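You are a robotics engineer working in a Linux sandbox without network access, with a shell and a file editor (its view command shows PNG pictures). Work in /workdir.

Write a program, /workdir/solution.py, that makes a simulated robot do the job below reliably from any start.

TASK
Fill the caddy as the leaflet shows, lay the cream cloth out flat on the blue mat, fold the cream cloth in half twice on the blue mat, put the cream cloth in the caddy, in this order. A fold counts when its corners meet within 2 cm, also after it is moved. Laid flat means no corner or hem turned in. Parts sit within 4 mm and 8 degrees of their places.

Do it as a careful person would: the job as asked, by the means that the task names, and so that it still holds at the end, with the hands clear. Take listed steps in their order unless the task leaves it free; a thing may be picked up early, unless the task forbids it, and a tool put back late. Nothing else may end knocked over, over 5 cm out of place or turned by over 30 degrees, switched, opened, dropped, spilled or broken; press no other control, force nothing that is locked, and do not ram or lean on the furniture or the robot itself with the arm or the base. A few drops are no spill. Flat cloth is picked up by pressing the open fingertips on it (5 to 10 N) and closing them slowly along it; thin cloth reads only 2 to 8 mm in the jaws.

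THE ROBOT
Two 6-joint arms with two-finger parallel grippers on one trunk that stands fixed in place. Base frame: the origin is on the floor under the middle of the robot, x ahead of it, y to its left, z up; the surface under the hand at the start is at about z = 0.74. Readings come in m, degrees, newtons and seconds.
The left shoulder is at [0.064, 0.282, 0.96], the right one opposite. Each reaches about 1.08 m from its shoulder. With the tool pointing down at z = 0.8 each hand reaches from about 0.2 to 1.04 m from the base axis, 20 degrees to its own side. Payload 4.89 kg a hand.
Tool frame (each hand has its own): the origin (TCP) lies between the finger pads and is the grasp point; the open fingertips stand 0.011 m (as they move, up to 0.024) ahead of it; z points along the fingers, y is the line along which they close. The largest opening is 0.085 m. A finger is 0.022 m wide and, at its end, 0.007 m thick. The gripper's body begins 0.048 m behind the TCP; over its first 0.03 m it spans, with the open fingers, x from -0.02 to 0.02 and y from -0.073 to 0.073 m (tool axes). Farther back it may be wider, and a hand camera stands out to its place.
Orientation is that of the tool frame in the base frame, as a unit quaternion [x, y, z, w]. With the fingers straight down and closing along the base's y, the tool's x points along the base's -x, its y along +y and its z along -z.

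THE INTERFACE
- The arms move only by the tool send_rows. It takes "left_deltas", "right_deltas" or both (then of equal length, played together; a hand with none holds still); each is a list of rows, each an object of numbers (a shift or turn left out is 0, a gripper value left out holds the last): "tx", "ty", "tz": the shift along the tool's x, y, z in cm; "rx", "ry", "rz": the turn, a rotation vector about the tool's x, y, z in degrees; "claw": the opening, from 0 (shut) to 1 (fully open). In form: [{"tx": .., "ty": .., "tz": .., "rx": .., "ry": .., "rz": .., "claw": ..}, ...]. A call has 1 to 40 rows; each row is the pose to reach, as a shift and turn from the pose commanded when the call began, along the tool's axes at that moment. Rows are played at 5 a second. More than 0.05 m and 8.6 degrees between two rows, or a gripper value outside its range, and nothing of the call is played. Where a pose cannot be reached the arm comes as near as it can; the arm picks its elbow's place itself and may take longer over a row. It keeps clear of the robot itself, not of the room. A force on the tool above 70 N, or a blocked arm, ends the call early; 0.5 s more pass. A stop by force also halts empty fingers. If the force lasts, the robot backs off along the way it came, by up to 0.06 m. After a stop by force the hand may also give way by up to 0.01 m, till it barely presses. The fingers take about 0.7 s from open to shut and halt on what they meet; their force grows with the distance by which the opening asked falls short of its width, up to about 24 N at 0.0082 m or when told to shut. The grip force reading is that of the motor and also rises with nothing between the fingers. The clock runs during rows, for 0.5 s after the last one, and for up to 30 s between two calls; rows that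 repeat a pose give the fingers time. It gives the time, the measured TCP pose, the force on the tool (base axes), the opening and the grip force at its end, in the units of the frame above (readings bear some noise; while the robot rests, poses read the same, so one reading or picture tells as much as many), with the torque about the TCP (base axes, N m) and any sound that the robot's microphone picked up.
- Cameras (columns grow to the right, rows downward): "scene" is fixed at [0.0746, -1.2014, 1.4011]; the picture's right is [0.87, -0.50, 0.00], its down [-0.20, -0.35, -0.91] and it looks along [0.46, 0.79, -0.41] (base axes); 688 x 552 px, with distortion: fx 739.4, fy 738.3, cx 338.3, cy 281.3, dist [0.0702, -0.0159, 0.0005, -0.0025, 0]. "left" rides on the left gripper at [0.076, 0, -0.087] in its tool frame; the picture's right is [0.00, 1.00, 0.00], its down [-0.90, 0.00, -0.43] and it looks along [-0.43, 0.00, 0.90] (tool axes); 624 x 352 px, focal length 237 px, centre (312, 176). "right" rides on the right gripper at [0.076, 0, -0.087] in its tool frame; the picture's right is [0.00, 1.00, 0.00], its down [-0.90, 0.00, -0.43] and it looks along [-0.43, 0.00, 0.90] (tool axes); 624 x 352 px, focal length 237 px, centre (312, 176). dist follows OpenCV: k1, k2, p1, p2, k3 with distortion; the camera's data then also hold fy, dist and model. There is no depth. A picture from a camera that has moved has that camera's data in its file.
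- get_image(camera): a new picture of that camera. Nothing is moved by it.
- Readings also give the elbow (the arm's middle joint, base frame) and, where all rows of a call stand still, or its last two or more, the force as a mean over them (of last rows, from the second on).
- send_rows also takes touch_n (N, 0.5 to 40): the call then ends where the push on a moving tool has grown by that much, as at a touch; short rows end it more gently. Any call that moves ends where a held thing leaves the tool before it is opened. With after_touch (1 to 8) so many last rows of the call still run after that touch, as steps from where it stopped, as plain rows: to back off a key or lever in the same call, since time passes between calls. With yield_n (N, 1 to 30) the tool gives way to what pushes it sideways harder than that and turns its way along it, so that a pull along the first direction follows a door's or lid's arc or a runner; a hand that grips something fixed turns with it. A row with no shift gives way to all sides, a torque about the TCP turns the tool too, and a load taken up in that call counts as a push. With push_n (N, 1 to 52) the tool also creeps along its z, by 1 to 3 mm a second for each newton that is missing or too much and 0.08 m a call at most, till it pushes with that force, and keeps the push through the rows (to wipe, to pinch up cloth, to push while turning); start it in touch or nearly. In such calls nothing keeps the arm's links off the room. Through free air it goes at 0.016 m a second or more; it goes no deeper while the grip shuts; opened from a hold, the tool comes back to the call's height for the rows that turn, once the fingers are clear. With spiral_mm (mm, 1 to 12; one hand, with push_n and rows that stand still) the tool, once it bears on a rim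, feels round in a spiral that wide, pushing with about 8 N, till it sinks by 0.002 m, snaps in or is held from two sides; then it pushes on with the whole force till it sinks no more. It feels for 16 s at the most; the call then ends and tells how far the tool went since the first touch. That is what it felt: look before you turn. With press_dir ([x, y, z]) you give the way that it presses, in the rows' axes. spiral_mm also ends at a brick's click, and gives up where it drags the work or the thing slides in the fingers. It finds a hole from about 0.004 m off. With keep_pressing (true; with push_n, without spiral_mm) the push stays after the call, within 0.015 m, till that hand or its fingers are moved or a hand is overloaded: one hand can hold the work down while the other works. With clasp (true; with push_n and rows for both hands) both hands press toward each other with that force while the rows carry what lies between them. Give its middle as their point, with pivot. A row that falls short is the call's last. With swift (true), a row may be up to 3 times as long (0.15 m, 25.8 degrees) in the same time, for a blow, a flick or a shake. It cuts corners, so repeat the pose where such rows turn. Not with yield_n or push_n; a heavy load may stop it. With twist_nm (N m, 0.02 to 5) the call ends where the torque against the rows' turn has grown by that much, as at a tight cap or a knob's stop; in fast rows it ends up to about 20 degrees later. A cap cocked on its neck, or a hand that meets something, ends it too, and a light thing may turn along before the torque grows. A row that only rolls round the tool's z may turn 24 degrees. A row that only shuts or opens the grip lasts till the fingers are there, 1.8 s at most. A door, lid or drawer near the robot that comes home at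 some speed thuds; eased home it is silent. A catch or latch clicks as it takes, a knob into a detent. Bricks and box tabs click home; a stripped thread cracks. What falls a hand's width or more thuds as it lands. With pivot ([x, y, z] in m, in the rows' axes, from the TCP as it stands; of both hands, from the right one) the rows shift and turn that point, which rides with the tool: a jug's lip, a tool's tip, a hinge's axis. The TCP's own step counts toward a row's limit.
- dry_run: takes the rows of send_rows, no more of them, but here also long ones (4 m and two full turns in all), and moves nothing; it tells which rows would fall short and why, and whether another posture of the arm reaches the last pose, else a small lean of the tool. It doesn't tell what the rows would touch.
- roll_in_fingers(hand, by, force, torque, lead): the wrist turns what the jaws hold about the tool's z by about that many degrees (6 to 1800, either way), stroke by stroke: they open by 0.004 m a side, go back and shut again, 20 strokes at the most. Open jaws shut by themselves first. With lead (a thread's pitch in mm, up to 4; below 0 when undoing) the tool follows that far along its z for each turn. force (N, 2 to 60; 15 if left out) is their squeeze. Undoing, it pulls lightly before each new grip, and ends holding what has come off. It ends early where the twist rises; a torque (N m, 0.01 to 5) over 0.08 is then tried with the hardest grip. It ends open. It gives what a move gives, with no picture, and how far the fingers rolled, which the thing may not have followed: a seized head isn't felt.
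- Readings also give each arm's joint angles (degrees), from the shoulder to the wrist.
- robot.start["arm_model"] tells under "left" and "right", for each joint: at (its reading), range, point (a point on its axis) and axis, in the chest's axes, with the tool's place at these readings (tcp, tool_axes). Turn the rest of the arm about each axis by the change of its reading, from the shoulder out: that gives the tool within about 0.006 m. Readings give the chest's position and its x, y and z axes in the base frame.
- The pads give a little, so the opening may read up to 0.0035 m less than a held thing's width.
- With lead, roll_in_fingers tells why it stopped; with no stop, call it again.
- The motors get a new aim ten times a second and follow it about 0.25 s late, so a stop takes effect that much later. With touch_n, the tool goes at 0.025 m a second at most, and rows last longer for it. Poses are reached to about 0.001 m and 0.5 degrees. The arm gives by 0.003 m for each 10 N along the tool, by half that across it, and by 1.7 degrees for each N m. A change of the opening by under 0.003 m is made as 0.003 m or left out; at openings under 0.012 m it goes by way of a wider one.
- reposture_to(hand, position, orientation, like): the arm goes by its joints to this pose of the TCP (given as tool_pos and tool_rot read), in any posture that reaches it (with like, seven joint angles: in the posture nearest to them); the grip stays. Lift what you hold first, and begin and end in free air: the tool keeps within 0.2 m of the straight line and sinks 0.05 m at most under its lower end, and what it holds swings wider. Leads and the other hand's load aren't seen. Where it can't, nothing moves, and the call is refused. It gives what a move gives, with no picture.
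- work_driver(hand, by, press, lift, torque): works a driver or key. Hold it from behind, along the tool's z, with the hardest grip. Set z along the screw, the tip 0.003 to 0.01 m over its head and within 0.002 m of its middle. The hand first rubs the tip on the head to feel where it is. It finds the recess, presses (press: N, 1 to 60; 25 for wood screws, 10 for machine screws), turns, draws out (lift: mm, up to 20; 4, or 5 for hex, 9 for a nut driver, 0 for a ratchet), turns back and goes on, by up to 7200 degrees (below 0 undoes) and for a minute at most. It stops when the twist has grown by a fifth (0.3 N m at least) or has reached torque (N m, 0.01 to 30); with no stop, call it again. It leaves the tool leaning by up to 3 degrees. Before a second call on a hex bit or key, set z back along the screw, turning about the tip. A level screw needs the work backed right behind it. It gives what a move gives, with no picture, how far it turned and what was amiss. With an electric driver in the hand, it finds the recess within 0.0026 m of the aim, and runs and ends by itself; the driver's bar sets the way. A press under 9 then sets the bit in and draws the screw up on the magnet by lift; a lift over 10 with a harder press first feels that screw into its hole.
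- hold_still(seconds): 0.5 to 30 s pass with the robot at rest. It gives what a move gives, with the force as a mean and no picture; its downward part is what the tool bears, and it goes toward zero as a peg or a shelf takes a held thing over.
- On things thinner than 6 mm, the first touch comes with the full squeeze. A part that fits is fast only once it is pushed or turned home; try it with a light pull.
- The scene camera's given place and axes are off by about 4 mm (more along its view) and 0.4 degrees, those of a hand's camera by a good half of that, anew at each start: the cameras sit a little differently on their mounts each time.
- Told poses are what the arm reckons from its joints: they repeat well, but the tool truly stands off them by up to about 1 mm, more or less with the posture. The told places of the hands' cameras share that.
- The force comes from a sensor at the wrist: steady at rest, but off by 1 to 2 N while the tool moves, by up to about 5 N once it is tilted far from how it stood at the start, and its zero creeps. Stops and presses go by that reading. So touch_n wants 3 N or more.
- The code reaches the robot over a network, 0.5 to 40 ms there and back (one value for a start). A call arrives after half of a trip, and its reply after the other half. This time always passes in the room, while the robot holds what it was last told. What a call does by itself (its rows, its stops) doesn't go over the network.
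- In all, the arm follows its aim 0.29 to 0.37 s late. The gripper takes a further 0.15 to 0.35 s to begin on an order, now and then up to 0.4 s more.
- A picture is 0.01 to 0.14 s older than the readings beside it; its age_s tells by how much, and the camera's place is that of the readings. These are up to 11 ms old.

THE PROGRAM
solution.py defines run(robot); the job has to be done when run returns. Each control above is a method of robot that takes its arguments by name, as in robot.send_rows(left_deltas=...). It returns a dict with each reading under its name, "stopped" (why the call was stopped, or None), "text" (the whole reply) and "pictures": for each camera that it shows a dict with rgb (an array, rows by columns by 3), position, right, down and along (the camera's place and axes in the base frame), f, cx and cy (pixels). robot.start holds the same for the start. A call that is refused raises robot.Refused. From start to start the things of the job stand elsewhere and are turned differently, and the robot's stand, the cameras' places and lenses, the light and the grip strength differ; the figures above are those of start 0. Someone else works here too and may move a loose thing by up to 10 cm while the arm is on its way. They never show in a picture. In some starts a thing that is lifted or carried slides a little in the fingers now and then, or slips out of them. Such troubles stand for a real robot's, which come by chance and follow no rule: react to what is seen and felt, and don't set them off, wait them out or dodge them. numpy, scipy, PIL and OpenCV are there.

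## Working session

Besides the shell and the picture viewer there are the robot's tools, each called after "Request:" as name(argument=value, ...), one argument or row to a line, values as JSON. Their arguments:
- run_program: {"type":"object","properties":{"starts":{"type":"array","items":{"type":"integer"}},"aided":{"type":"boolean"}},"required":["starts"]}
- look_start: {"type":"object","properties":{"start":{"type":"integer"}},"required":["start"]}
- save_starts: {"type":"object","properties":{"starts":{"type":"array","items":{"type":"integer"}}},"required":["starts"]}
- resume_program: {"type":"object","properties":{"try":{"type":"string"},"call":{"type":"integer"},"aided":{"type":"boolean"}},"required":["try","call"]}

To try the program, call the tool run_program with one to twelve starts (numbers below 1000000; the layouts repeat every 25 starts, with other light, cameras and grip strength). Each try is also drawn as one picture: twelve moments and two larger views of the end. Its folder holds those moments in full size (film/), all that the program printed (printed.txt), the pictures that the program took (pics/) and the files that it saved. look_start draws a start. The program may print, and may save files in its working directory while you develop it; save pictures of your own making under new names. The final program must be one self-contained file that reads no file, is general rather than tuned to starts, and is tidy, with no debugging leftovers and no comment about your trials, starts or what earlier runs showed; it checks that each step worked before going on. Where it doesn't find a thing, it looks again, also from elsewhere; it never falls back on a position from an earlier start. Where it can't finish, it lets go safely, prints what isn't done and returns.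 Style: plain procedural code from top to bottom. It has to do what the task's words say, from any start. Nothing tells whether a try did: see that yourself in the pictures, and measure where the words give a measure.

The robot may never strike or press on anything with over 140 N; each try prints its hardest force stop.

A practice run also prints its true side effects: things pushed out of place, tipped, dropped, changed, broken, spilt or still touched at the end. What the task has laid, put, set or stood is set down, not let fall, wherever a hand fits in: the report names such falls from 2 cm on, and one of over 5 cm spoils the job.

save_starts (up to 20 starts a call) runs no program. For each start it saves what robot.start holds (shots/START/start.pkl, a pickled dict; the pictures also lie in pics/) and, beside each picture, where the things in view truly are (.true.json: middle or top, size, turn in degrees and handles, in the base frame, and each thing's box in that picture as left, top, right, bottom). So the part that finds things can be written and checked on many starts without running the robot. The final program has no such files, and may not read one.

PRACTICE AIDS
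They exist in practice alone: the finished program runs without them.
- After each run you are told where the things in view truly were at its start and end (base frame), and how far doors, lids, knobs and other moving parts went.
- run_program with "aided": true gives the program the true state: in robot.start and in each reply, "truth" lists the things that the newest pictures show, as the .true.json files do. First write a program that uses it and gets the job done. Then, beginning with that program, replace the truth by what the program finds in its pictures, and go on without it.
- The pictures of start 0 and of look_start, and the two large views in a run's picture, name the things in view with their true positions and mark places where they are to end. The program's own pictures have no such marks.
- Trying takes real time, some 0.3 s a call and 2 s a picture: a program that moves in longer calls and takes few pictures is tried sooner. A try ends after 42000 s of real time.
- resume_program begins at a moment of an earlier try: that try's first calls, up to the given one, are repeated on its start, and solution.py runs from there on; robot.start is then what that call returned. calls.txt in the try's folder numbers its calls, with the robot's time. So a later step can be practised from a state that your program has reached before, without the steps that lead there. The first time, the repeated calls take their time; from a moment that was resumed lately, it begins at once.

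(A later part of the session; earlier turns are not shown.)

View /workdir/view/a.png

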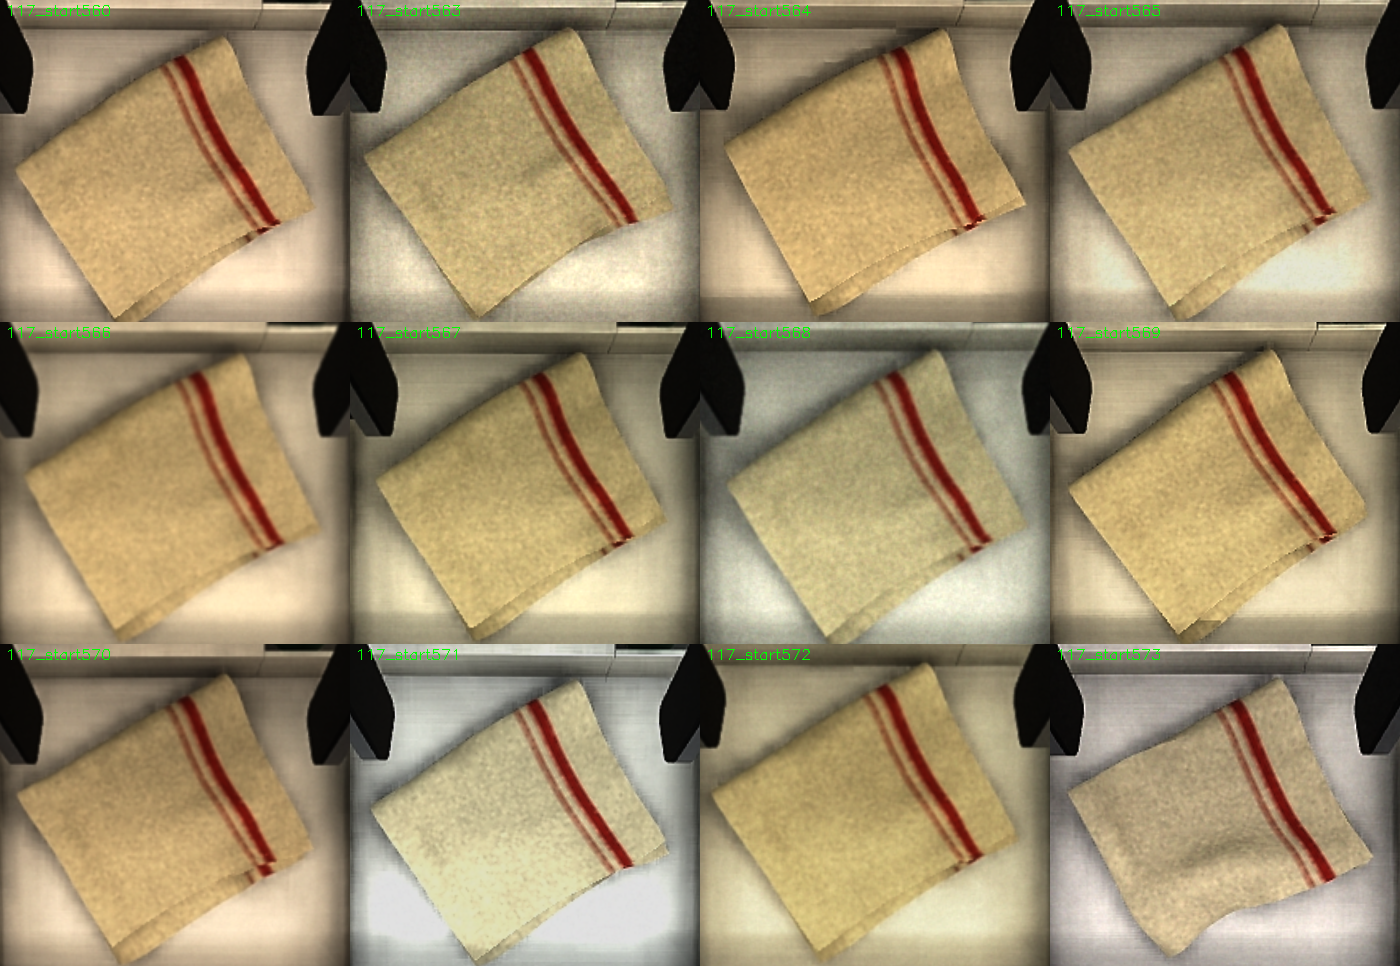

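View /workdir/view/b.png

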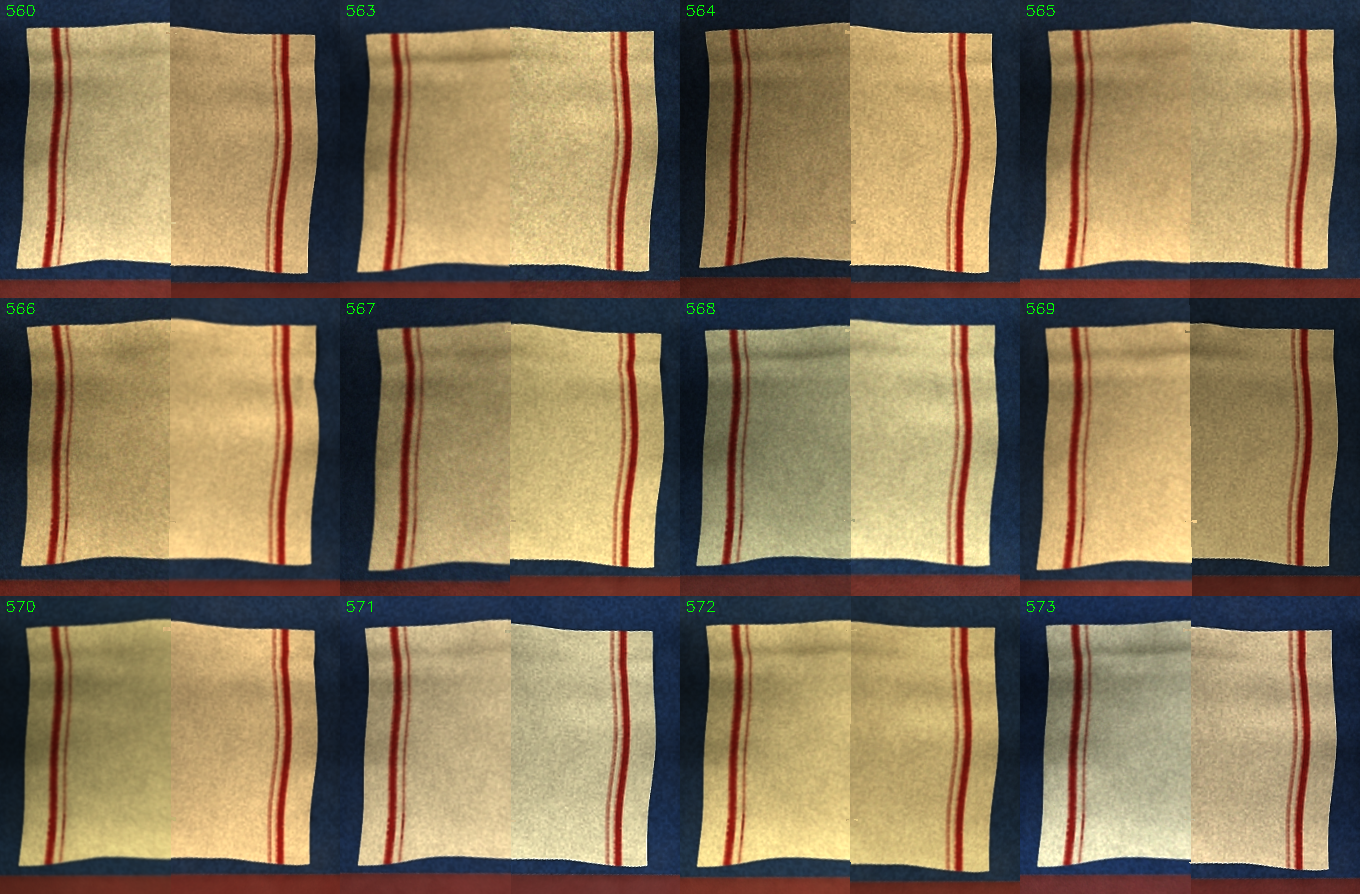

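```bash
cd /workdir && cat src/60_cloth.py
```

```text
# ---------------------------------------------------------------- handling cloth

def fingertips(hand, tip, rot, opening):
    """The waypoint that sets the fingertips down on a place. The hand tilts in the pads' plane if it has to reach."""
    ways = []
    for tilt in (0, 5, -5, 10, -10, 15, -15, 20, -20, 25, -25, 30, -30, 35, -35):
        axes = rot * turn('y', tilt)
        place = tip - axes.apply(UP * ahead(opening)) + UP * 0.011 * abs(axes.apply((1, 0, 0))[2])
        ways.append((min(reach_left(hand, place, axes), 0.012), place, axes))
    return *max(ways, key=itemgetter(0))[1:], opening


def tip_of(hand):
    tcp, axes = pose(hand)
    return tcp + axes.apply(UP * ahead(width(hand)))


def cloth_floor(xy):
    """The height of flat cloth under a fingertip at this place."""
    return 0.001 + (MAT_Z if on_mat(xy, 0.012) else TABLE_Z)


def press(spots, opening, force):
    """Presses fingertips on the cloth; spots gives a place and a rotation for each hand."""
    goals = {hand: fingertips(hand, at(xy, cloth_floor(xy)), rot, opening) for hand, (xy, rot) in spots.items()}
    room = min(clearance(place + rot.apply(hand_points(opening))) for place, rot, _ in goals.values())
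    if room < 0.003 or len(spots) > 1 and np.linalg.norm(spots['left'][0] - spots['right'][0]) < 0.175:
        raise Trouble('there is no room for the hands at the cloth')
    high, low, touching = ({hand: (place + UP * rise, rot, opening) for hand, (place, rot, _) in goals.items()}
                           for rise in (0.06, 0.035, 0.003))
    together(high)
    play({hand: stay(hand, opening, 2) for hand in spots})
    together(low)
    together(touching, step=0.005, touch_n=7)
    for share in (0.6, 0.6, 0.6, 0.5, 0.4, 0.3):
        play({hand: stay(hand, opening) for hand in spots}, push_n=force)
        log('  press', [(tip_of(h)[2], reading(h, 'contact_force')[2]) for h in spots])
        if all(reading(hand, 'contact_force')[2] > share * force for hand in spots):
            return
    raise Trouble('the fingertips did not meet the cloth')


def holds_cloth(hand):
    return THINNEST < width(hand) < 0.014 and reading(hand, 'finger_force') > 1.5


def check_hold(hands):
    log('  hold?', [(width(h), reading(h, 'finger_force')) for h in hands])
    if not all(holds_cloth(hand) for hand in hands):
        raise Trouble('the cloth is not in the fingers')


def shut(hands):
    """Shuts the fingers and eases them off the ground, whose friction keeps them from gripping fully."""
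    play({hand: stay(hand, 0, 1) for hand in hands})
    log('  shut', [(width(h), reading(h, 'finger_force')) for h in hands])
    for _ in range(4):
        play({hand: [(pose(hand)[0] + UP * 0.003, pose(hand)[1], 0)] * 6 for hand in hands})
        log('  eased', [(width(h), reading(h, 'finger_force')) for h in hands])
        if all(width(hand) < THINNEST or reading(hand, 'finger_force') > 12 for hand in hands):
            break
    check_hold(hands)


def pinch(spots):
    """Pinches up a ridge of cloth with each hand."""
    press(spots, PINCH, 7)
    play({hand: sum((stay(hand, opening, 1) for opening in (0.027, 0.020, 0.0135)), []) + stay(hand, 0.007, 4)
          for hand in spots}, push_n=7)
    shut(spots)


def lower_cloth():
    """Lowers cloth that hangs in either hand onto the table, well away from its edge."""
    tips = [tip_of(hand) for hand in HANDS if holds_cloth(hand) and tip_of(hand)[2] > 0.81]
    if tips:
        x, _, z = np.mean(tips, 0)
        shifts = [(max(S['edge'] + 0.13 - x, 0), 0, rise) for rise in (0, 0.785 - z)]
        move({hand: [(within_reach(hand, pose(hand)[0] + shift, pose(hand)[1], 0), None, None) for shift in shifts]
              for hand in HANDS}, step=0.02)


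def drag(spots, shifts, force=4):
    """Presses shut fingertips on the cloth and draws them along, but never from the table against the mat's edge."""
    press({hand: (xy, fingertips(hand, at(xy + shifts[hand], TABLE_Z), rot, 0)[1])
           for hand, (xy, rot) in spots.items()}, 0, force)
    goals = {}
    for hand in spots:
        way = np.linspace(0, 1, 30)[:, None] * at(shifts[hand], 0)
        blocked = on_mat(tip_of(hand) + way, 0.013) & ~on_mat(tip_of(hand), 0.009)
        goals[hand] = [(pose(hand)[0] + way[max(np.argmax(blocked) - 1, 0) if blocked.any() else -1], None, None)]
    move(goals, step=0.008, push_n=force)
    move({hand: [(pose(hand)[0] + UP * 0.04, None, None)] for hand in spots})


def side_by_side(x, y, z, spread, lean=0.0, opening=0.0):
    """Waypoints for both hands, closing along x with their cameras outward."""
    return {hand: fingertips(hand, at((x, y + side * spread / 2), z), turn('y', -lean) * down(-90 * side), opening)
            for hand, side in HANDS.items()}


def together(*stages, **options):
    """Takes the hands through stages, each of which holds a waypoint for each hand."""
    return move({hand: [stage[hand] for stage in stages] for hand in stages[0]}, **options)


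def see_cloth(middle):
    """The cloth's outline from both hands' cameras."""
    views = side_by_side(middle[0], middle[1], 0.93, 0.2, opening=FULL_OPEN)
    move({hand: way_to(hand, *view) for hand, view in views.items()})
    outline = cloth_outline(*[look(hand) for hand in HANDS])
    if outline is None:
        raise Trouble('the cloth is not where it was')
    S['cloth'] = outline
    log('  cloth', area_of(outline), cloth_report(corners_of(outline)))
    return outline


# ---------------------------------------------------------------- laying the cloth flat

def fetch(outline):
    """Draws a cloth that is too far out for the right hand to the table's edge, beside the mat. Tells if it had to."""
    shift = np.minimum((S['edge'], S['mat'][1] + MAT_HALF[1] + 0.01) - outline.min(0), 0)
    spare = reach_left('right', at(corners_of(outline)[1] + (-0.04, 0.016), 0.765), down(90, 20))
    log('  fetch?', shift, spare)
    if spare > 0.008 or np.linalg.norm(shift) < 0.02:
        return False
    start = edge_at(outline, outline.mean(0), unit(shift)) - 0.04 * unit(shift)
    drag({'left': (start, down())}, {'left': shift})
    return True


def stretch(outline):
    """Draws the far corners of a crumpled or pleated cloth away from the rest and from each other."""
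    corners = corners_of(outline)
    x = corners[[0, 3], 0].mean() + CLOTH_SIZE[0] + 0.005
    y = S['mat'][1] - CLOTH_SIZE[1] / 2 if on_mat(corners[2], -0.01) else corners[1, 1] + 0.005
    x, y = np.minimum((x, y), S['mat'][:2] + (0.15, 0.23))
    goals = {'right': (x, y), 'left': (x, y + CLOTH_SIZE[1])}
    starts = {'right': corners[1], 'left': corners[2]}
    near_caddy = min(y, corners[1, 1]) < S['mat'][1] - 0.1
    spots = {hand: (starts[hand] - (0.014, 0.02 * side), down(-90 if near_caddy else -90 * side))
             for hand, side in HANDS.items()}
    drag(spots, {hand: goals[hand] - starts[hand] for hand in HANDS}, 6)


def lay_out(outline):
    """Hangs the cloth from its far corners and draws it onto the mat. Slanted fingers keep its hem turned out."""
    inset = 0.04
    _, right, left, _ = corners_of(outline)
    along = unit(left - right)
    outward = np.array([along[1], -along[0]])
    spots, full = {}, CLOTH_SIZE[1] - 0.003
    for (hand, side), corner in zip(HANDS.items(), (left, right)):
        for margin in (0.024, 0.03, 0.018, 0.036, 0.042, 0.048, 0.054):
            spots[hand] = corner - outward * inset - along * side * margin, down(heading(outward) - 90 * side)
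            if on_mat(spots[hand][0], 0.014) == on_mat(spots[hand][0], -0.006):
                break
        full -= margin
    pinch(spots)
    (x, y), spread = np.mean([tip_of(hand) for hand in HANDS], 0)[:2], np.linalg.norm(tip_of('left') - tip_of('right'))
    full, hang = min(full, spread + 0.03), CLOTH_SIZE[0] - inset - PINCH / 2
    near, middle = S['mat'][:2] - (0.137, 0)
    together({hand: (pose(hand)[0] + UP * 0.03, None, 0) for hand in HANDS},
             side_by_side(x - 0.06, y, 0.77 + hang, min(spread, full)),
             side_by_side(near - 0.03, middle, 0.77 + hang, full), step=0.035)
    log('  hang', [(width(h), reading(h, 'finger_force')) for h in HANDS], cloth_report())
    end = near + hang + 0.02
    together(*[side_by_side(x, middle, z, full, lean) for x, z, lean in
               ((near - 0.02, MAT_Z + hang, 0), (end - 0.08, 0.805, 22), (end, 0.779, 45))], step=0.025)
    together(side_by_side(end - 0.003, middle, 0.756, full, 45), step=0.006)
    slip_off(HANDS)


def smooth(outline):
    """Draws the near corners toward the robot, which pulls out the ridges that the pinches have left."""
    corners = dict(zip(HANDS, corners_of(outline)[[3, 0]]))
    apart = np.clip((CLOTH_SIZE[1] + 0.003 - np.linalg.norm(corners['left'] - corners['right'])) / 2, 0.001, 0.015)
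    drag({hand: (corners[hand] + (0.04, -0.03 * side), down(-90 * side)) for hand, side in HANDS.items()},
         {hand: np.array([S['mat'][0] - 0.168 - corners[hand][0], apart * side]) for hand, side in HANDS.items()})


def is_flat(outline, tolerance):
    """Whether the cloth lies on the mat with its full length and breadth along every line across it."""
    corners = corners_of(outline)
    lacks = []
    for size, (a, b, c, d) in zip(CLOTH_SIZE, (corners, corners[[0, 3, 2, 1]])):
        for share in np.linspace(0.07, 0.93, 9):
            start, end = a + share * (d - a), b + share * (c - b)
            ends = [edge_at(outline, (start + end) / 2, sign * unit(end - start)) for sign in (-1, 1)]
            lacks.append(size - np.linalg.norm(ends[1] - ends[0]))
        lacks += [size - np.linalg.norm(b - a), size - np.linalg.norm(c - d)]
    log('  lacks', np.round(np.array(lacks) * 1000).astype(int))
    return on_mat(corners).all() and max(np.abs(lacks)) < tolerance


def lay_flat(outline):
    if fetch(outline):
        locate_cloth()
        outline = see_cloth(S['cloth'].mean(0) + (0.03, 0))
    corners = corners_of(outline)
    if (on_mat(corners).all() or area_of(outline) < 0.65 * CLOTH_SIZE.prod()
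            or np.linalg.norm(corners[2] - corners[1]) < CLOTH_SIZE[1] - 0.045):
        stretch(outline)
        outline = see_cloth(S['mat'] if on_mat(corners).all() else outline.mean(0) + (0.05, 0.04))
        if is_flat(outline, 0.0095):
            return outline
    lay_out(outline)
    smooth(see_cloth(S['mat']))
    return see_cloth(S['mat'])


# ---------------------------------------------------------------- folding the cloth

def first_fold(outline):
    """Lifts the cloth by its middle line and lays it down doubled, its near end just over the table's edge."""
    corners = corners_of(outline)
    middle = corners.mean(0)
    along = unit(corners[1:3].mean(0) - middle)
    ends = [edge_at(outline, middle, sign * along) - sign * 0.018 * along for sign in (-1, 1)]
    hands = sorted(HANDS, key=lambda hand: reach_left(hand, at(ends[1], 0.8), down()))
    together({hand: fingertips(hand, at(end + (0, 0.1 * HANDS[hand]), 0.9), down(), PINCH)
              for hand, end in zip(hands, ends)})
    pinch({hand: (end, down(heading(along))) for hand, end in zip(hands, ends)})
    log('  mid', hands, cloth_report(), [tip_of(h) - S['mat'] for h in hands])
    hang, spread = (CLOTH_SIZE[1] - PINCH) / 2, np.linalg.norm(tip_of('left') - tip_of('right'))
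    start = min(-0.1 - 0.6 * max(S['mat'][0] - 0.7, 0), S['mat'][1])
    end = start + hang + 0.02

    def crease_at(y, z, roll=0, opening=0.0):
        near = np.array([S['edge'] + 0.018 - OVERHANG, y, z])
        return {hand: fingertips(hand, tip, down(0, 0, roll), opening)
                for hand, tip in zip(hands, (near, near + turn('z', 1.5).apply((spread, 0, 0))))}

    together({hand: fingertips(hand, at(tip_of(hand), 0.76 + hang), down(), 0) for hand in hands},
             crease_at(start - 0.03, 0.76 + hang), step=0.03)
    log('  hang', [(width(h), reading(h, 'finger_force')) for h in HANDS], cloth_report())
    together(crease_at(start - 0.01, MAT_Z + hang), crease_at(end - 0.05, 0.79, -15), crease_at(end, 0.753, -30),
             step=0.015)
    log('  laid', cloth_report())
    together(*[crease_at(y, z, -30, 0.015) for y, z in [(end, 0.753)] * 2 + [(end + 0.025, 0.785)]], step=0.015)
    together({hand: fingertips(hand, at(tip_of(hand) + (-0.02, 0.09 * side, 0), 0.86), down(), 0.015)
              for hand, side in HANDS.items()}, step=0.03)
    return see_cloth((S['edge'] + 0.125, end - hang / 2))


def flatwise(tips, z, lean, opening=0.0, yaw=0.0):
    """Waypoints that put the nearer finger's tip of one hand, or of the left and the right one, at their places."""
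    ways = {}
    for (hand, tip), side in zip(tips.items(), (1, -1)):
        rot = turn('z', yaw) * turn('y', -lean) * turn('x', -6 * side * (len(tips) - 1)) * down(-90 * side)
        ways[hand] = at(tip, z) + rot.apply((0, side * opening / 2, -ahead(opening))), rot, opening
    return ways


def scoop(ys, x, z):
    """Takes the cloth's overhanging end by its faces, at a y for each hand. The tips end x beyond the edge, at z."""
    def end_at(x, z, opening, lean=SCOOP_LEAN, apart=0.0):
        return flatwise({hand: (S['edge'] + x, y + apart * HANDS[hand]) for hand, y in ys.items()}, z, lean, opening)

    together(end_at(-0.05, 0.84, 0.07, 20, 0.04), end_at(-0.03, 0.76, 0.07), end_at(-0.03, 0.714, 0.07))
    together(*[end_at(-0.003, 0.714, 0.07)] * 2, step=0.012)
    together(end_at(-0.003, 0.732, 0.055), end_at(-0.003, z - 0.001, 0.04),
             *[end_at(x, z, opening) for opening in (0.04, 0.03, 0.02, 0.01, 0.006, 0.006, 0.006)], step=0.008)
    play({hand: stay(hand, 0, 1) for hand in ys})
    log('  scooped', cloth_report())
    check_hold(ys)


def second_fold(outline):
    """Hangs the doubled cloth from one end, lays the other at the mat's near edge and folds back onto that."""
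    near = corners_of(outline)[0]
    crease = edge_at(outline, near + (0.03, 0.08), np.array([0, 1.0]))
    grips = {'left': crease[1] - 0.018, 'right': near[1] + 0.017}
    scoop(grips, 0.008, 0.749)
    hang, end = CLOTH_SIZE[0] - 0.018, np.array([S['mat'][0] - MAT_HALF[0], near[1]])

    def held_at(x, height, lean, slant=0.0):
        tips = {hand: at(end, 0) + turn('z', slant).apply((x, y - near[1], 0)) for hand, y in grips.items()}
        return flatwise(tips, MAT_Z + height, lean, 0, slant)

    def folded_back(angles, slant=0.0):
        return [held_at(0.027 + 0.115 * (1 + np.cos(a)), 0.009 + 0.09 * np.sin(a), np.degrees(a) / 2 - 45, slant)
                for a in np.radians(angles)]

    together(held_at(-0.01, 0.09, 15), held_at(0, hang + 0.02, 0), step=0.02)
    log('  hang', cloth_report())
    together(held_at(0.005, hang - 0.005, 0), held_at(0.095, hang - 0.055, 0), held_at(0.21, 0.11, 0), step=0.015)
    end = end + (0.012, 0)
    together(*folded_back(range(90, 151, 15)), step=0.015)
    seen = cloth_outline(look('right'))
    if seen is not None:
        end = seen[np.argmax(seen @ (-1, -1) - (np.linalg.norm(seen - end, axis=1) > 0.05))]
    slant = np.clip(heading((0.2, near[1] + 0.004 - end[1])), -6, 6)  # The lower half seldom lies quite square.
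    log('  end', end - S['mat'][:2], slant, cloth_report())
    together(*folded_back((165, 180), slant), step=0.01)
    log('  placed', cloth_report())
    slip_off(HANDS)
    return see_cloth(end + (0.07, 0.085))


def slip_off(hands):
    """Opens the fingers a little and draws them back off the cloth's end."""
    move({hand: [(pose(hand)[0] + UP * rise - pose(hand)[1].apply(UP * back), None, 0.015)
                 for back, rise in [(0, 0.002)] * 3 + [(0.035, 0.002), (0.035, 0.05)]] for hand in hands}, step=0.015)


# ---------------------------------------------------------------- putting the cloth in the caddy

def rake(crease, shift):
    """Pushes the twice folded cloth toward the robot by its crease. Slanted fingers keep it from rolling up."""
    def behind(x, z):
        return fingertips('right', at(crease + (x + 0.003, 0), MAT_Z + z), down(0, 32), FULL_OPEN)

    send('right', *behind(0.024, 0.06))
    move({'right': [behind(0.024, 0.01), behind(0.024, 0.002)]}, step=0.02)
    move({'right': [behind(-shift, 0.002)]}, step=0.008)
    log('  pushed', shift, reading('right', 'contact_force'), cloth_report())
    move({'right': [behind(0.03 - shift, 0.01), behind(0.04 - shift, 0.06)]}, step=0.02)


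def take_folded(outline, inset):
    """Pushes the folded cloth till its open side is just over the table's edge, and takes all four layers there."""
    corners = corners_of(outline)
    crease = np.mean([edge_at(outline, corners.mean(0) + (0, side * 0.046), np.array([1.0, 0])) for side in (-1, 1)], 0)
    gap, least = corners[0, 0] - S['edge'], 0.0175
    shift = gap + least + 0.004 if gap > 0.01 else 0
    for _ in range(6):
        rake(crease, shift)
        pic = look_from('right', np.array([S['edge'] + 0.01, corners[0, 1] + 0.04, 0.9]), down(90, -20))
        outline = cloth_outline(pic)
        if outline is None:
            break
        y = corners_of(outline)[0, 1] + inset
        overhang = overhang_in(pic, y)
        log('  overhang', overhang, cloth_report())
        if overhang < -0.02:
            break
        if overhang > least:
            scoop({'right': y}, 0.001, 0.744)
            if width('right') > 0.0024:
                return np.array([S['edge'] + 0.001, y])
            slip_off(['right'])
            least += 0.003
        shift += np.clip(least + 0.003 - overhang, 0, 0.022)
    raise Trouble("the folded cloth could not be taken at the table's edge")


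def tow(grip, inset):
    """Draws the held cloth, corners first so that neither side catches, over the caddy's wall and into the bin."""
    place, rot = S['caddy']
    middle, pivot = place + rot.apply(BIN_MIDDLE), np.array([0.085, 0.1 - inset, 0])
    together(*[flatwise({'right': at(grip, 0) + pivot - turn('z', yaw).apply(pivot) - (0, yaw * 0.0005, 0)},
                        0.755, SCOOP_LEAN - yaw / 10, 0, yaw) for yaw in range(0, 41, 10)], step=0.015)
    log('  turned', tip_of('right') - middle, cloth_report())
    before = rot.inv().apply(tip_of('right') - middle)[1] - 0.02
    way = ((-0.005, 0.28, 0.755, 38, 40), (0, 0.22, 0.775, 38, 40), (0.005, 0.17, 0.795, 38, 40),
           (0.01, 0.09, 0.795, 38, 40), (0.01, 0.04, 0.785, 36, 38), (0.01, -0.01, 0.772, 35, 33),
           (0.005, -0.045, 0.76, 35, 26), (0.001, -0.068, 0.753, 35, 22))
    together(*[flatwise({'right': middle + rot.apply((x, y, 0))}, z, lean, 0, yaw + heading(rot.apply((1, 0, 0))))
               for x, y, z, lean, yaw in way if y < before], step=0.015)
    log('  laid', width('right'), cloth_report())
    check_hold(['right'])
    slip_off(['right'])


def stow(outline):
    inset = 0.025
    locate_caddy()
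    tow(take_folded(outline, inset), inset)
    place, rot = S['caddy']
    pic = look_from('right', place + rot.apply(BIN_MIDDLE + (0.02, 0, 0.17)), down(0, -20))
    log('  END', cloth_report())
    if not lies_in_bin(pic):
        raise Trouble('the cloth is not in the bin')


def folds_in(outline, tolerance):
    """How often the cloth has been folded, by the size of its outline; None if it is neither flat nor neatly folded."""
    size = np.sort(cv2.minAreaRect(np.float32(outline))[1])
    log('  size', size * 1000, area_of(outline) / size.prod())
    if is_flat(outline, tolerance):
        return 0
    for folds, neat in ((1, (0.178, 0.272)), (2, (0.142, 0.176))):
        if (np.abs(size - neat) < 0.028).all() and area_of(outline) > 0.82 * size.prod():
            return folds


def fold_and_stow():
    """Takes the cloth through its steps. After each, the cloth's outline tells which one is due."""
    steps, outline = [lay_flat, first_fold, second_fold, stow], None
    for attempt in range(14):
        try:
            if outline is None:
                locate_cloth()
                outline = see_cloth(S['cloth'].mean(0) + (0.03, 0))
            folds = folds_in(outline, 0.0095 + 0.0005 * attempt)
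            S['done'] = 0 if folds is None or folds > S['done'] else folds + 1
            step = steps[S['done']]
            log('STEP', step.__name__)
            S['steps'] = S.get('steps', 0) + 1  # DEV
            if S['steps'] > 9: return  # DEV
            outline = step(outline)
            if step is stow:
                S['done'] += 1
                return
        except Trouble as trouble:
            start_over(trouble)
            outline = None
    raise Trouble('the cloth could not be folded and put away')
```

```bash
cd /workdir && ls runs/117_start573/pics | grep png | tail -14; ls runs/116_start530/pics | grep png | tail -14; cat dev/sheet.py
```

```text
180_right.png
196_left.png
197_right.png
208_left.png
209_right.png
226_left.png
227_right.png
236_right.png
240_left.png
241_right.png
244_right.png
250_right.png
257_right.png
268_right.png
180_right.png
195_left.png
196_right.png
207_left.png
208_right.png
225_left.png
226_right.png
235_right.png
239_left.png
240_right.png
243_right.png
249_right.png
256_right.png
267_right.png
import cv2, numpy as np, sys
def sheet(files, cols, out, scale=1.0):
    ims=[cv2.imread(f) for f in files]
    ims=[cv2.resize(i,None,fx=scale,fy=scale,interpolation=cv2.INTER_AREA if scale<1 else cv2.INTER_CUBIC) for i in ims]
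    h=max(i.shape[0] for i in ims); w=max(i.shape[1] for i in ims)
    rows=(len(ims)+cols-1)//cols
    S=np.zeros((rows*h,cols*w,3),np.uint8)
    for k,i in enumerate(ims):
        cv2.putText(i,'/'.join(files[k].split('/')[-3:]).replace('pics/',''),(3,14),0,0.45,(0,255,255),1)
        S[k//cols*h:k//cols*h+i.shape[0],k%cols*w:k%cols*w+i.shape[1]]=i
    cv2.imwrite(out,S)
if __name__=='__main__':
    sheet(sys.argv[4:],int(sys.argv[2]),sys.argv[1],float(sys.argv[3]))
```

```bash
cd /workdir && p=runs/117_start573/pics; q=runs/116_start530/pics; python3 dev/sheet.py view/a.png 2 1.1 $p/240_left.png $p/241_right.png $p/244_right.png $p/250_right.png $p/257_right.png $p/268_right.png; python3 dev/sheet.py view/b.png 2 1.2 $q/207_left.png $q/208_right.png  $q/243_right.png $q/249_right.png $q/256_right.png $q/267_right.png; ls runs/117_start573/film
```

```text
00_0s.png
01_27s.png
02_53s.png
03_70s.png
04_99s.png
05_132s.png
06_168s.png
07_209s.png
08_264s.png
09_315s.png
10_387s.png
11_478s.png
```

View /workdir/view/a.png

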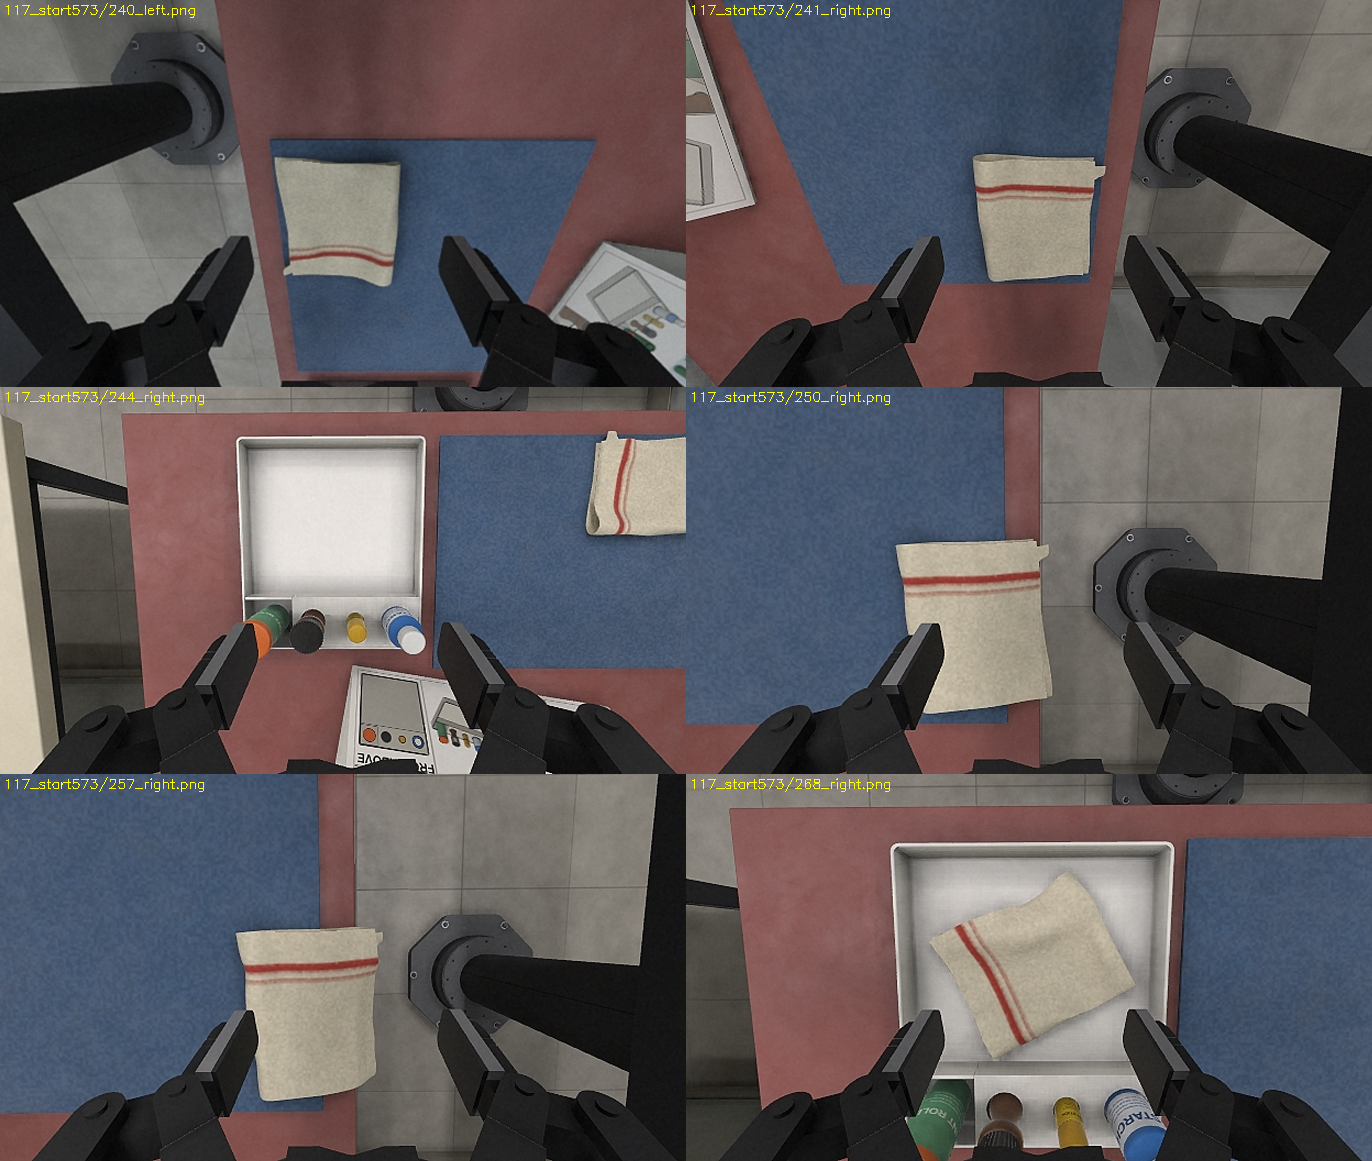

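View /workdir/view/b.png

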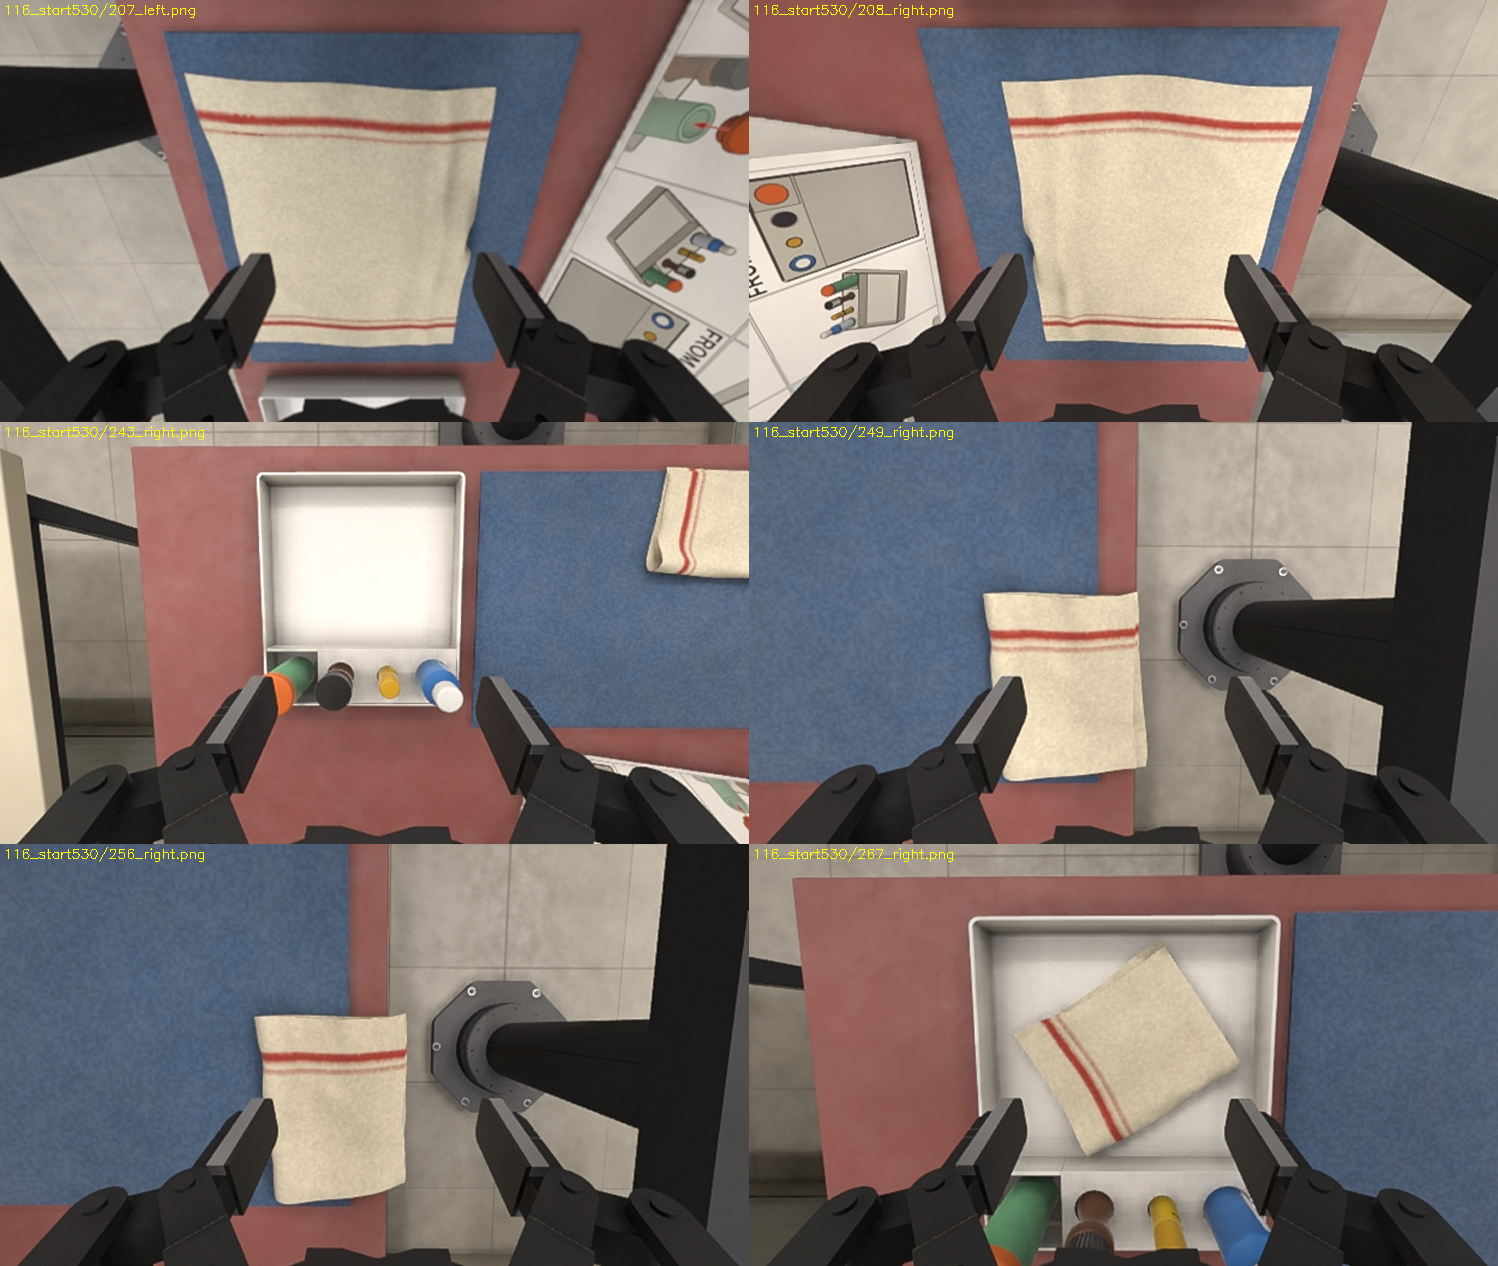

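```bash
cd /workdir && grep -n "def overhang_in" -A32 src/35_findcloth.py; cat dev/st.py; cat dev/lib.py; cat dev/c8.py
```

```text
45:def overhang_in(pic, y):
46-    """How far the cloth, which is brighter than table and floor, reaches beyond the table's edge near some y."""
47-    reaches = np.arange(-0.085, 0.045, 0.001)
48-    points = grid(S['edge'] - reaches, y + np.arange(-0.03, 0.031, 0.002), [TABLE_Z])[:, :, 0]
49-    brightness = np.percentile(sample(np.float32(pic['tint'][..., 2]), project(pic, points)), 60, axis=1)
50-    return reaches[np.argmax(brightness < np.median(brightness[:25]) - 0.3)]
51-
52-
53-def lies_in_bin(pic):
54-    """Whether the cloth covers as much of the bin's floor as it should, and none of the walls."""
55-    place, rot = S['caddy']
56-    floor = BIN_MIDDLE + grid(*[np.linspace(-half, half, 30) for half in BIN_HALF - 0.008], [0])[:, :, 0]
57-    walls = np.array([run + normal * 0.008 for normal, run in rectangle_sides(CADDY_HALF, RIM_Z, 0.015)])
58-    cloth = pic['maps']['cloth'] * pic['clear']
59-    inside, outside = (np.mean(sample(cloth, project(pic, place + points @ rot.as_matrix().T)) > 0.5)
60-                       for points in (floor, walls))
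61-    log('  in bin', inside, outside)
62-    return inside > 0.2 and outside < 0.02

def state_from_pics(robot, d):
    """rebuilds the survey's results from an unaided try's pictures"""
    import glob, json
    def load(f, mount):
        j = json.load(open(f.replace('.png', '.json'))); j['rgb'] = cv2.imread(f)[..., ::-1].copy()
        return prepared(j, 0.085, mount)
    S.clear()
    S.update(mount={hand: np.zeros(6) for hand in HANDS}, parts={}, filled=0, done=0)
    R, L = (sorted(glob.glob(f'/workdir/runs/{d}/pics/*_{h}.png'))[1:] for h in ('right', 'left'))
    first_left = L[0].split('/')[-1]
    R = [f for f in R if f.split('/')[-1] < first_left]
    z = np.zeros(6)
    S['mat'] = find_mat(load(R[0], z))
    S['caddy'] = find_caddy(load(R[1], z), S['mat'][:2] + (0, -0.35), 0.17, np.arange(-30, 31, 3))
    *S['caddy'], S['mount']['right'], _ = fit_edges([load(f, z) for f in R[-8:-3]], caddy_outline, *S['caddy'], (0.005, 0.005, 0, 0, 0, 2), reach=9)
    m = S['mount']['right']
    S['mat'] = find_mat(load(R[-3], m)); S['edge'] = find_edge(load(R[-2], m)); S['leaflet'] = find_leaflet(load(R[-1], m))
    S['mount']['left'] = fit_edges([load(f, z) for f in L[:3]], mat_outline, S['mat'], Rot.identity(), (0.0007, 0.0007, 0, 0, 0, 0), reach=9)[2]
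    S.update(robot=robot, now=robot.start if robot else {'time': 0}, filled=5)
    S['parts'] = {part.name: (seat_of(part), Rot.identity()) for part in PARTS}
import glob, json, sys, re, os
for _f in sorted(glob.glob('/workdir/src/[0-8]*.py')) + ['/workdir/dev/devlog.py']:
    exec(compile(open(_f).read(), _f, 'exec'))
np.set_printoptions(precision=4, suppress=True, linewidth=170)
def load(f, w=0.085, mount=np.zeros(6)):
    j = json.load(open(f.replace('.png', '.json')))
    j['rgb'] = cv2.imread(f)[..., ::-1].copy()
    p = prepared(j, w, mount); p['file'] = f
    return p
def draw(p, outline, place, rot, im=None, k=2, col=(0, 255, 0)):
    if im is None:
        im = cv2.resize((p['rgb'][..., ::-1] * (0.6 + 0.4 * p['clear'][..., None])).astype(np.uint8), None, fx=k, fy=k, interpolation=cv2.INTER_CUBIC)
    if outline is not None:
        for u in project(p, place + outline(p, place, rot).mean(1) @ rot.as_matrix().T):
            u = np.round((u + 0.5) * k - 0.5).astype(int)
            if 0 <= u[0] < im.shape[1] and 0 <= u[1] < im.shape[0]: im[u[1], u[0]] = col
    return im
def tile(ims, cols, out='/workdir/view/a.png'):
    h = max(i.shape[0] for i in ims); w = max(i.shape[1] for i in ims)
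    T = np.zeros(((len(ims) + cols - 1) // cols * h, cols * w, 3), np.uint8)
    for k, i in enumerate(ims): T[k // cols * h:k // cols * h + i.shape[0], k % cols * w:k % cols * w + i.shape[1]] = i
    cv2.imwrite(out, T)
import pickle
PN = {p.name: p for p in PARTS}
def undump(f):
    hand, raw, d = pickle.load(open(f, 'rb'))
    S.clear(); S.update(d); S['verbose'] = VERBOSE[0]
    if 'held' in S: S['held'] = (S['held'][0], PN[S['held'][1]], *S['held'][2:])
    return hand, prepared(raw, width(hand), S['mount'][hand])
VERBOSE = [False]

def run(robot):
    state_from_pics(robot, '111_start' + os.getcwd().split('start')[-1])
    if width('left') < 0.01:
        try:
            shut(HANDS)
            together({hand: (pose(hand)[0] + UP * 0.03, None, 0) for hand in HANDS}, {hand: (pose(hand)[0] + UP * 0.15 - (0.03, 0, 0), None, 0) for hand in HANDS}, step=0.035)
            check_hold(HANDS)
        except Trouble as t:
            log('TROUBLE', t)
        return
    try:
        fold_and_stow()
    except Trouble as t:
        log('GAVE UP', t)
    free_hands()
```

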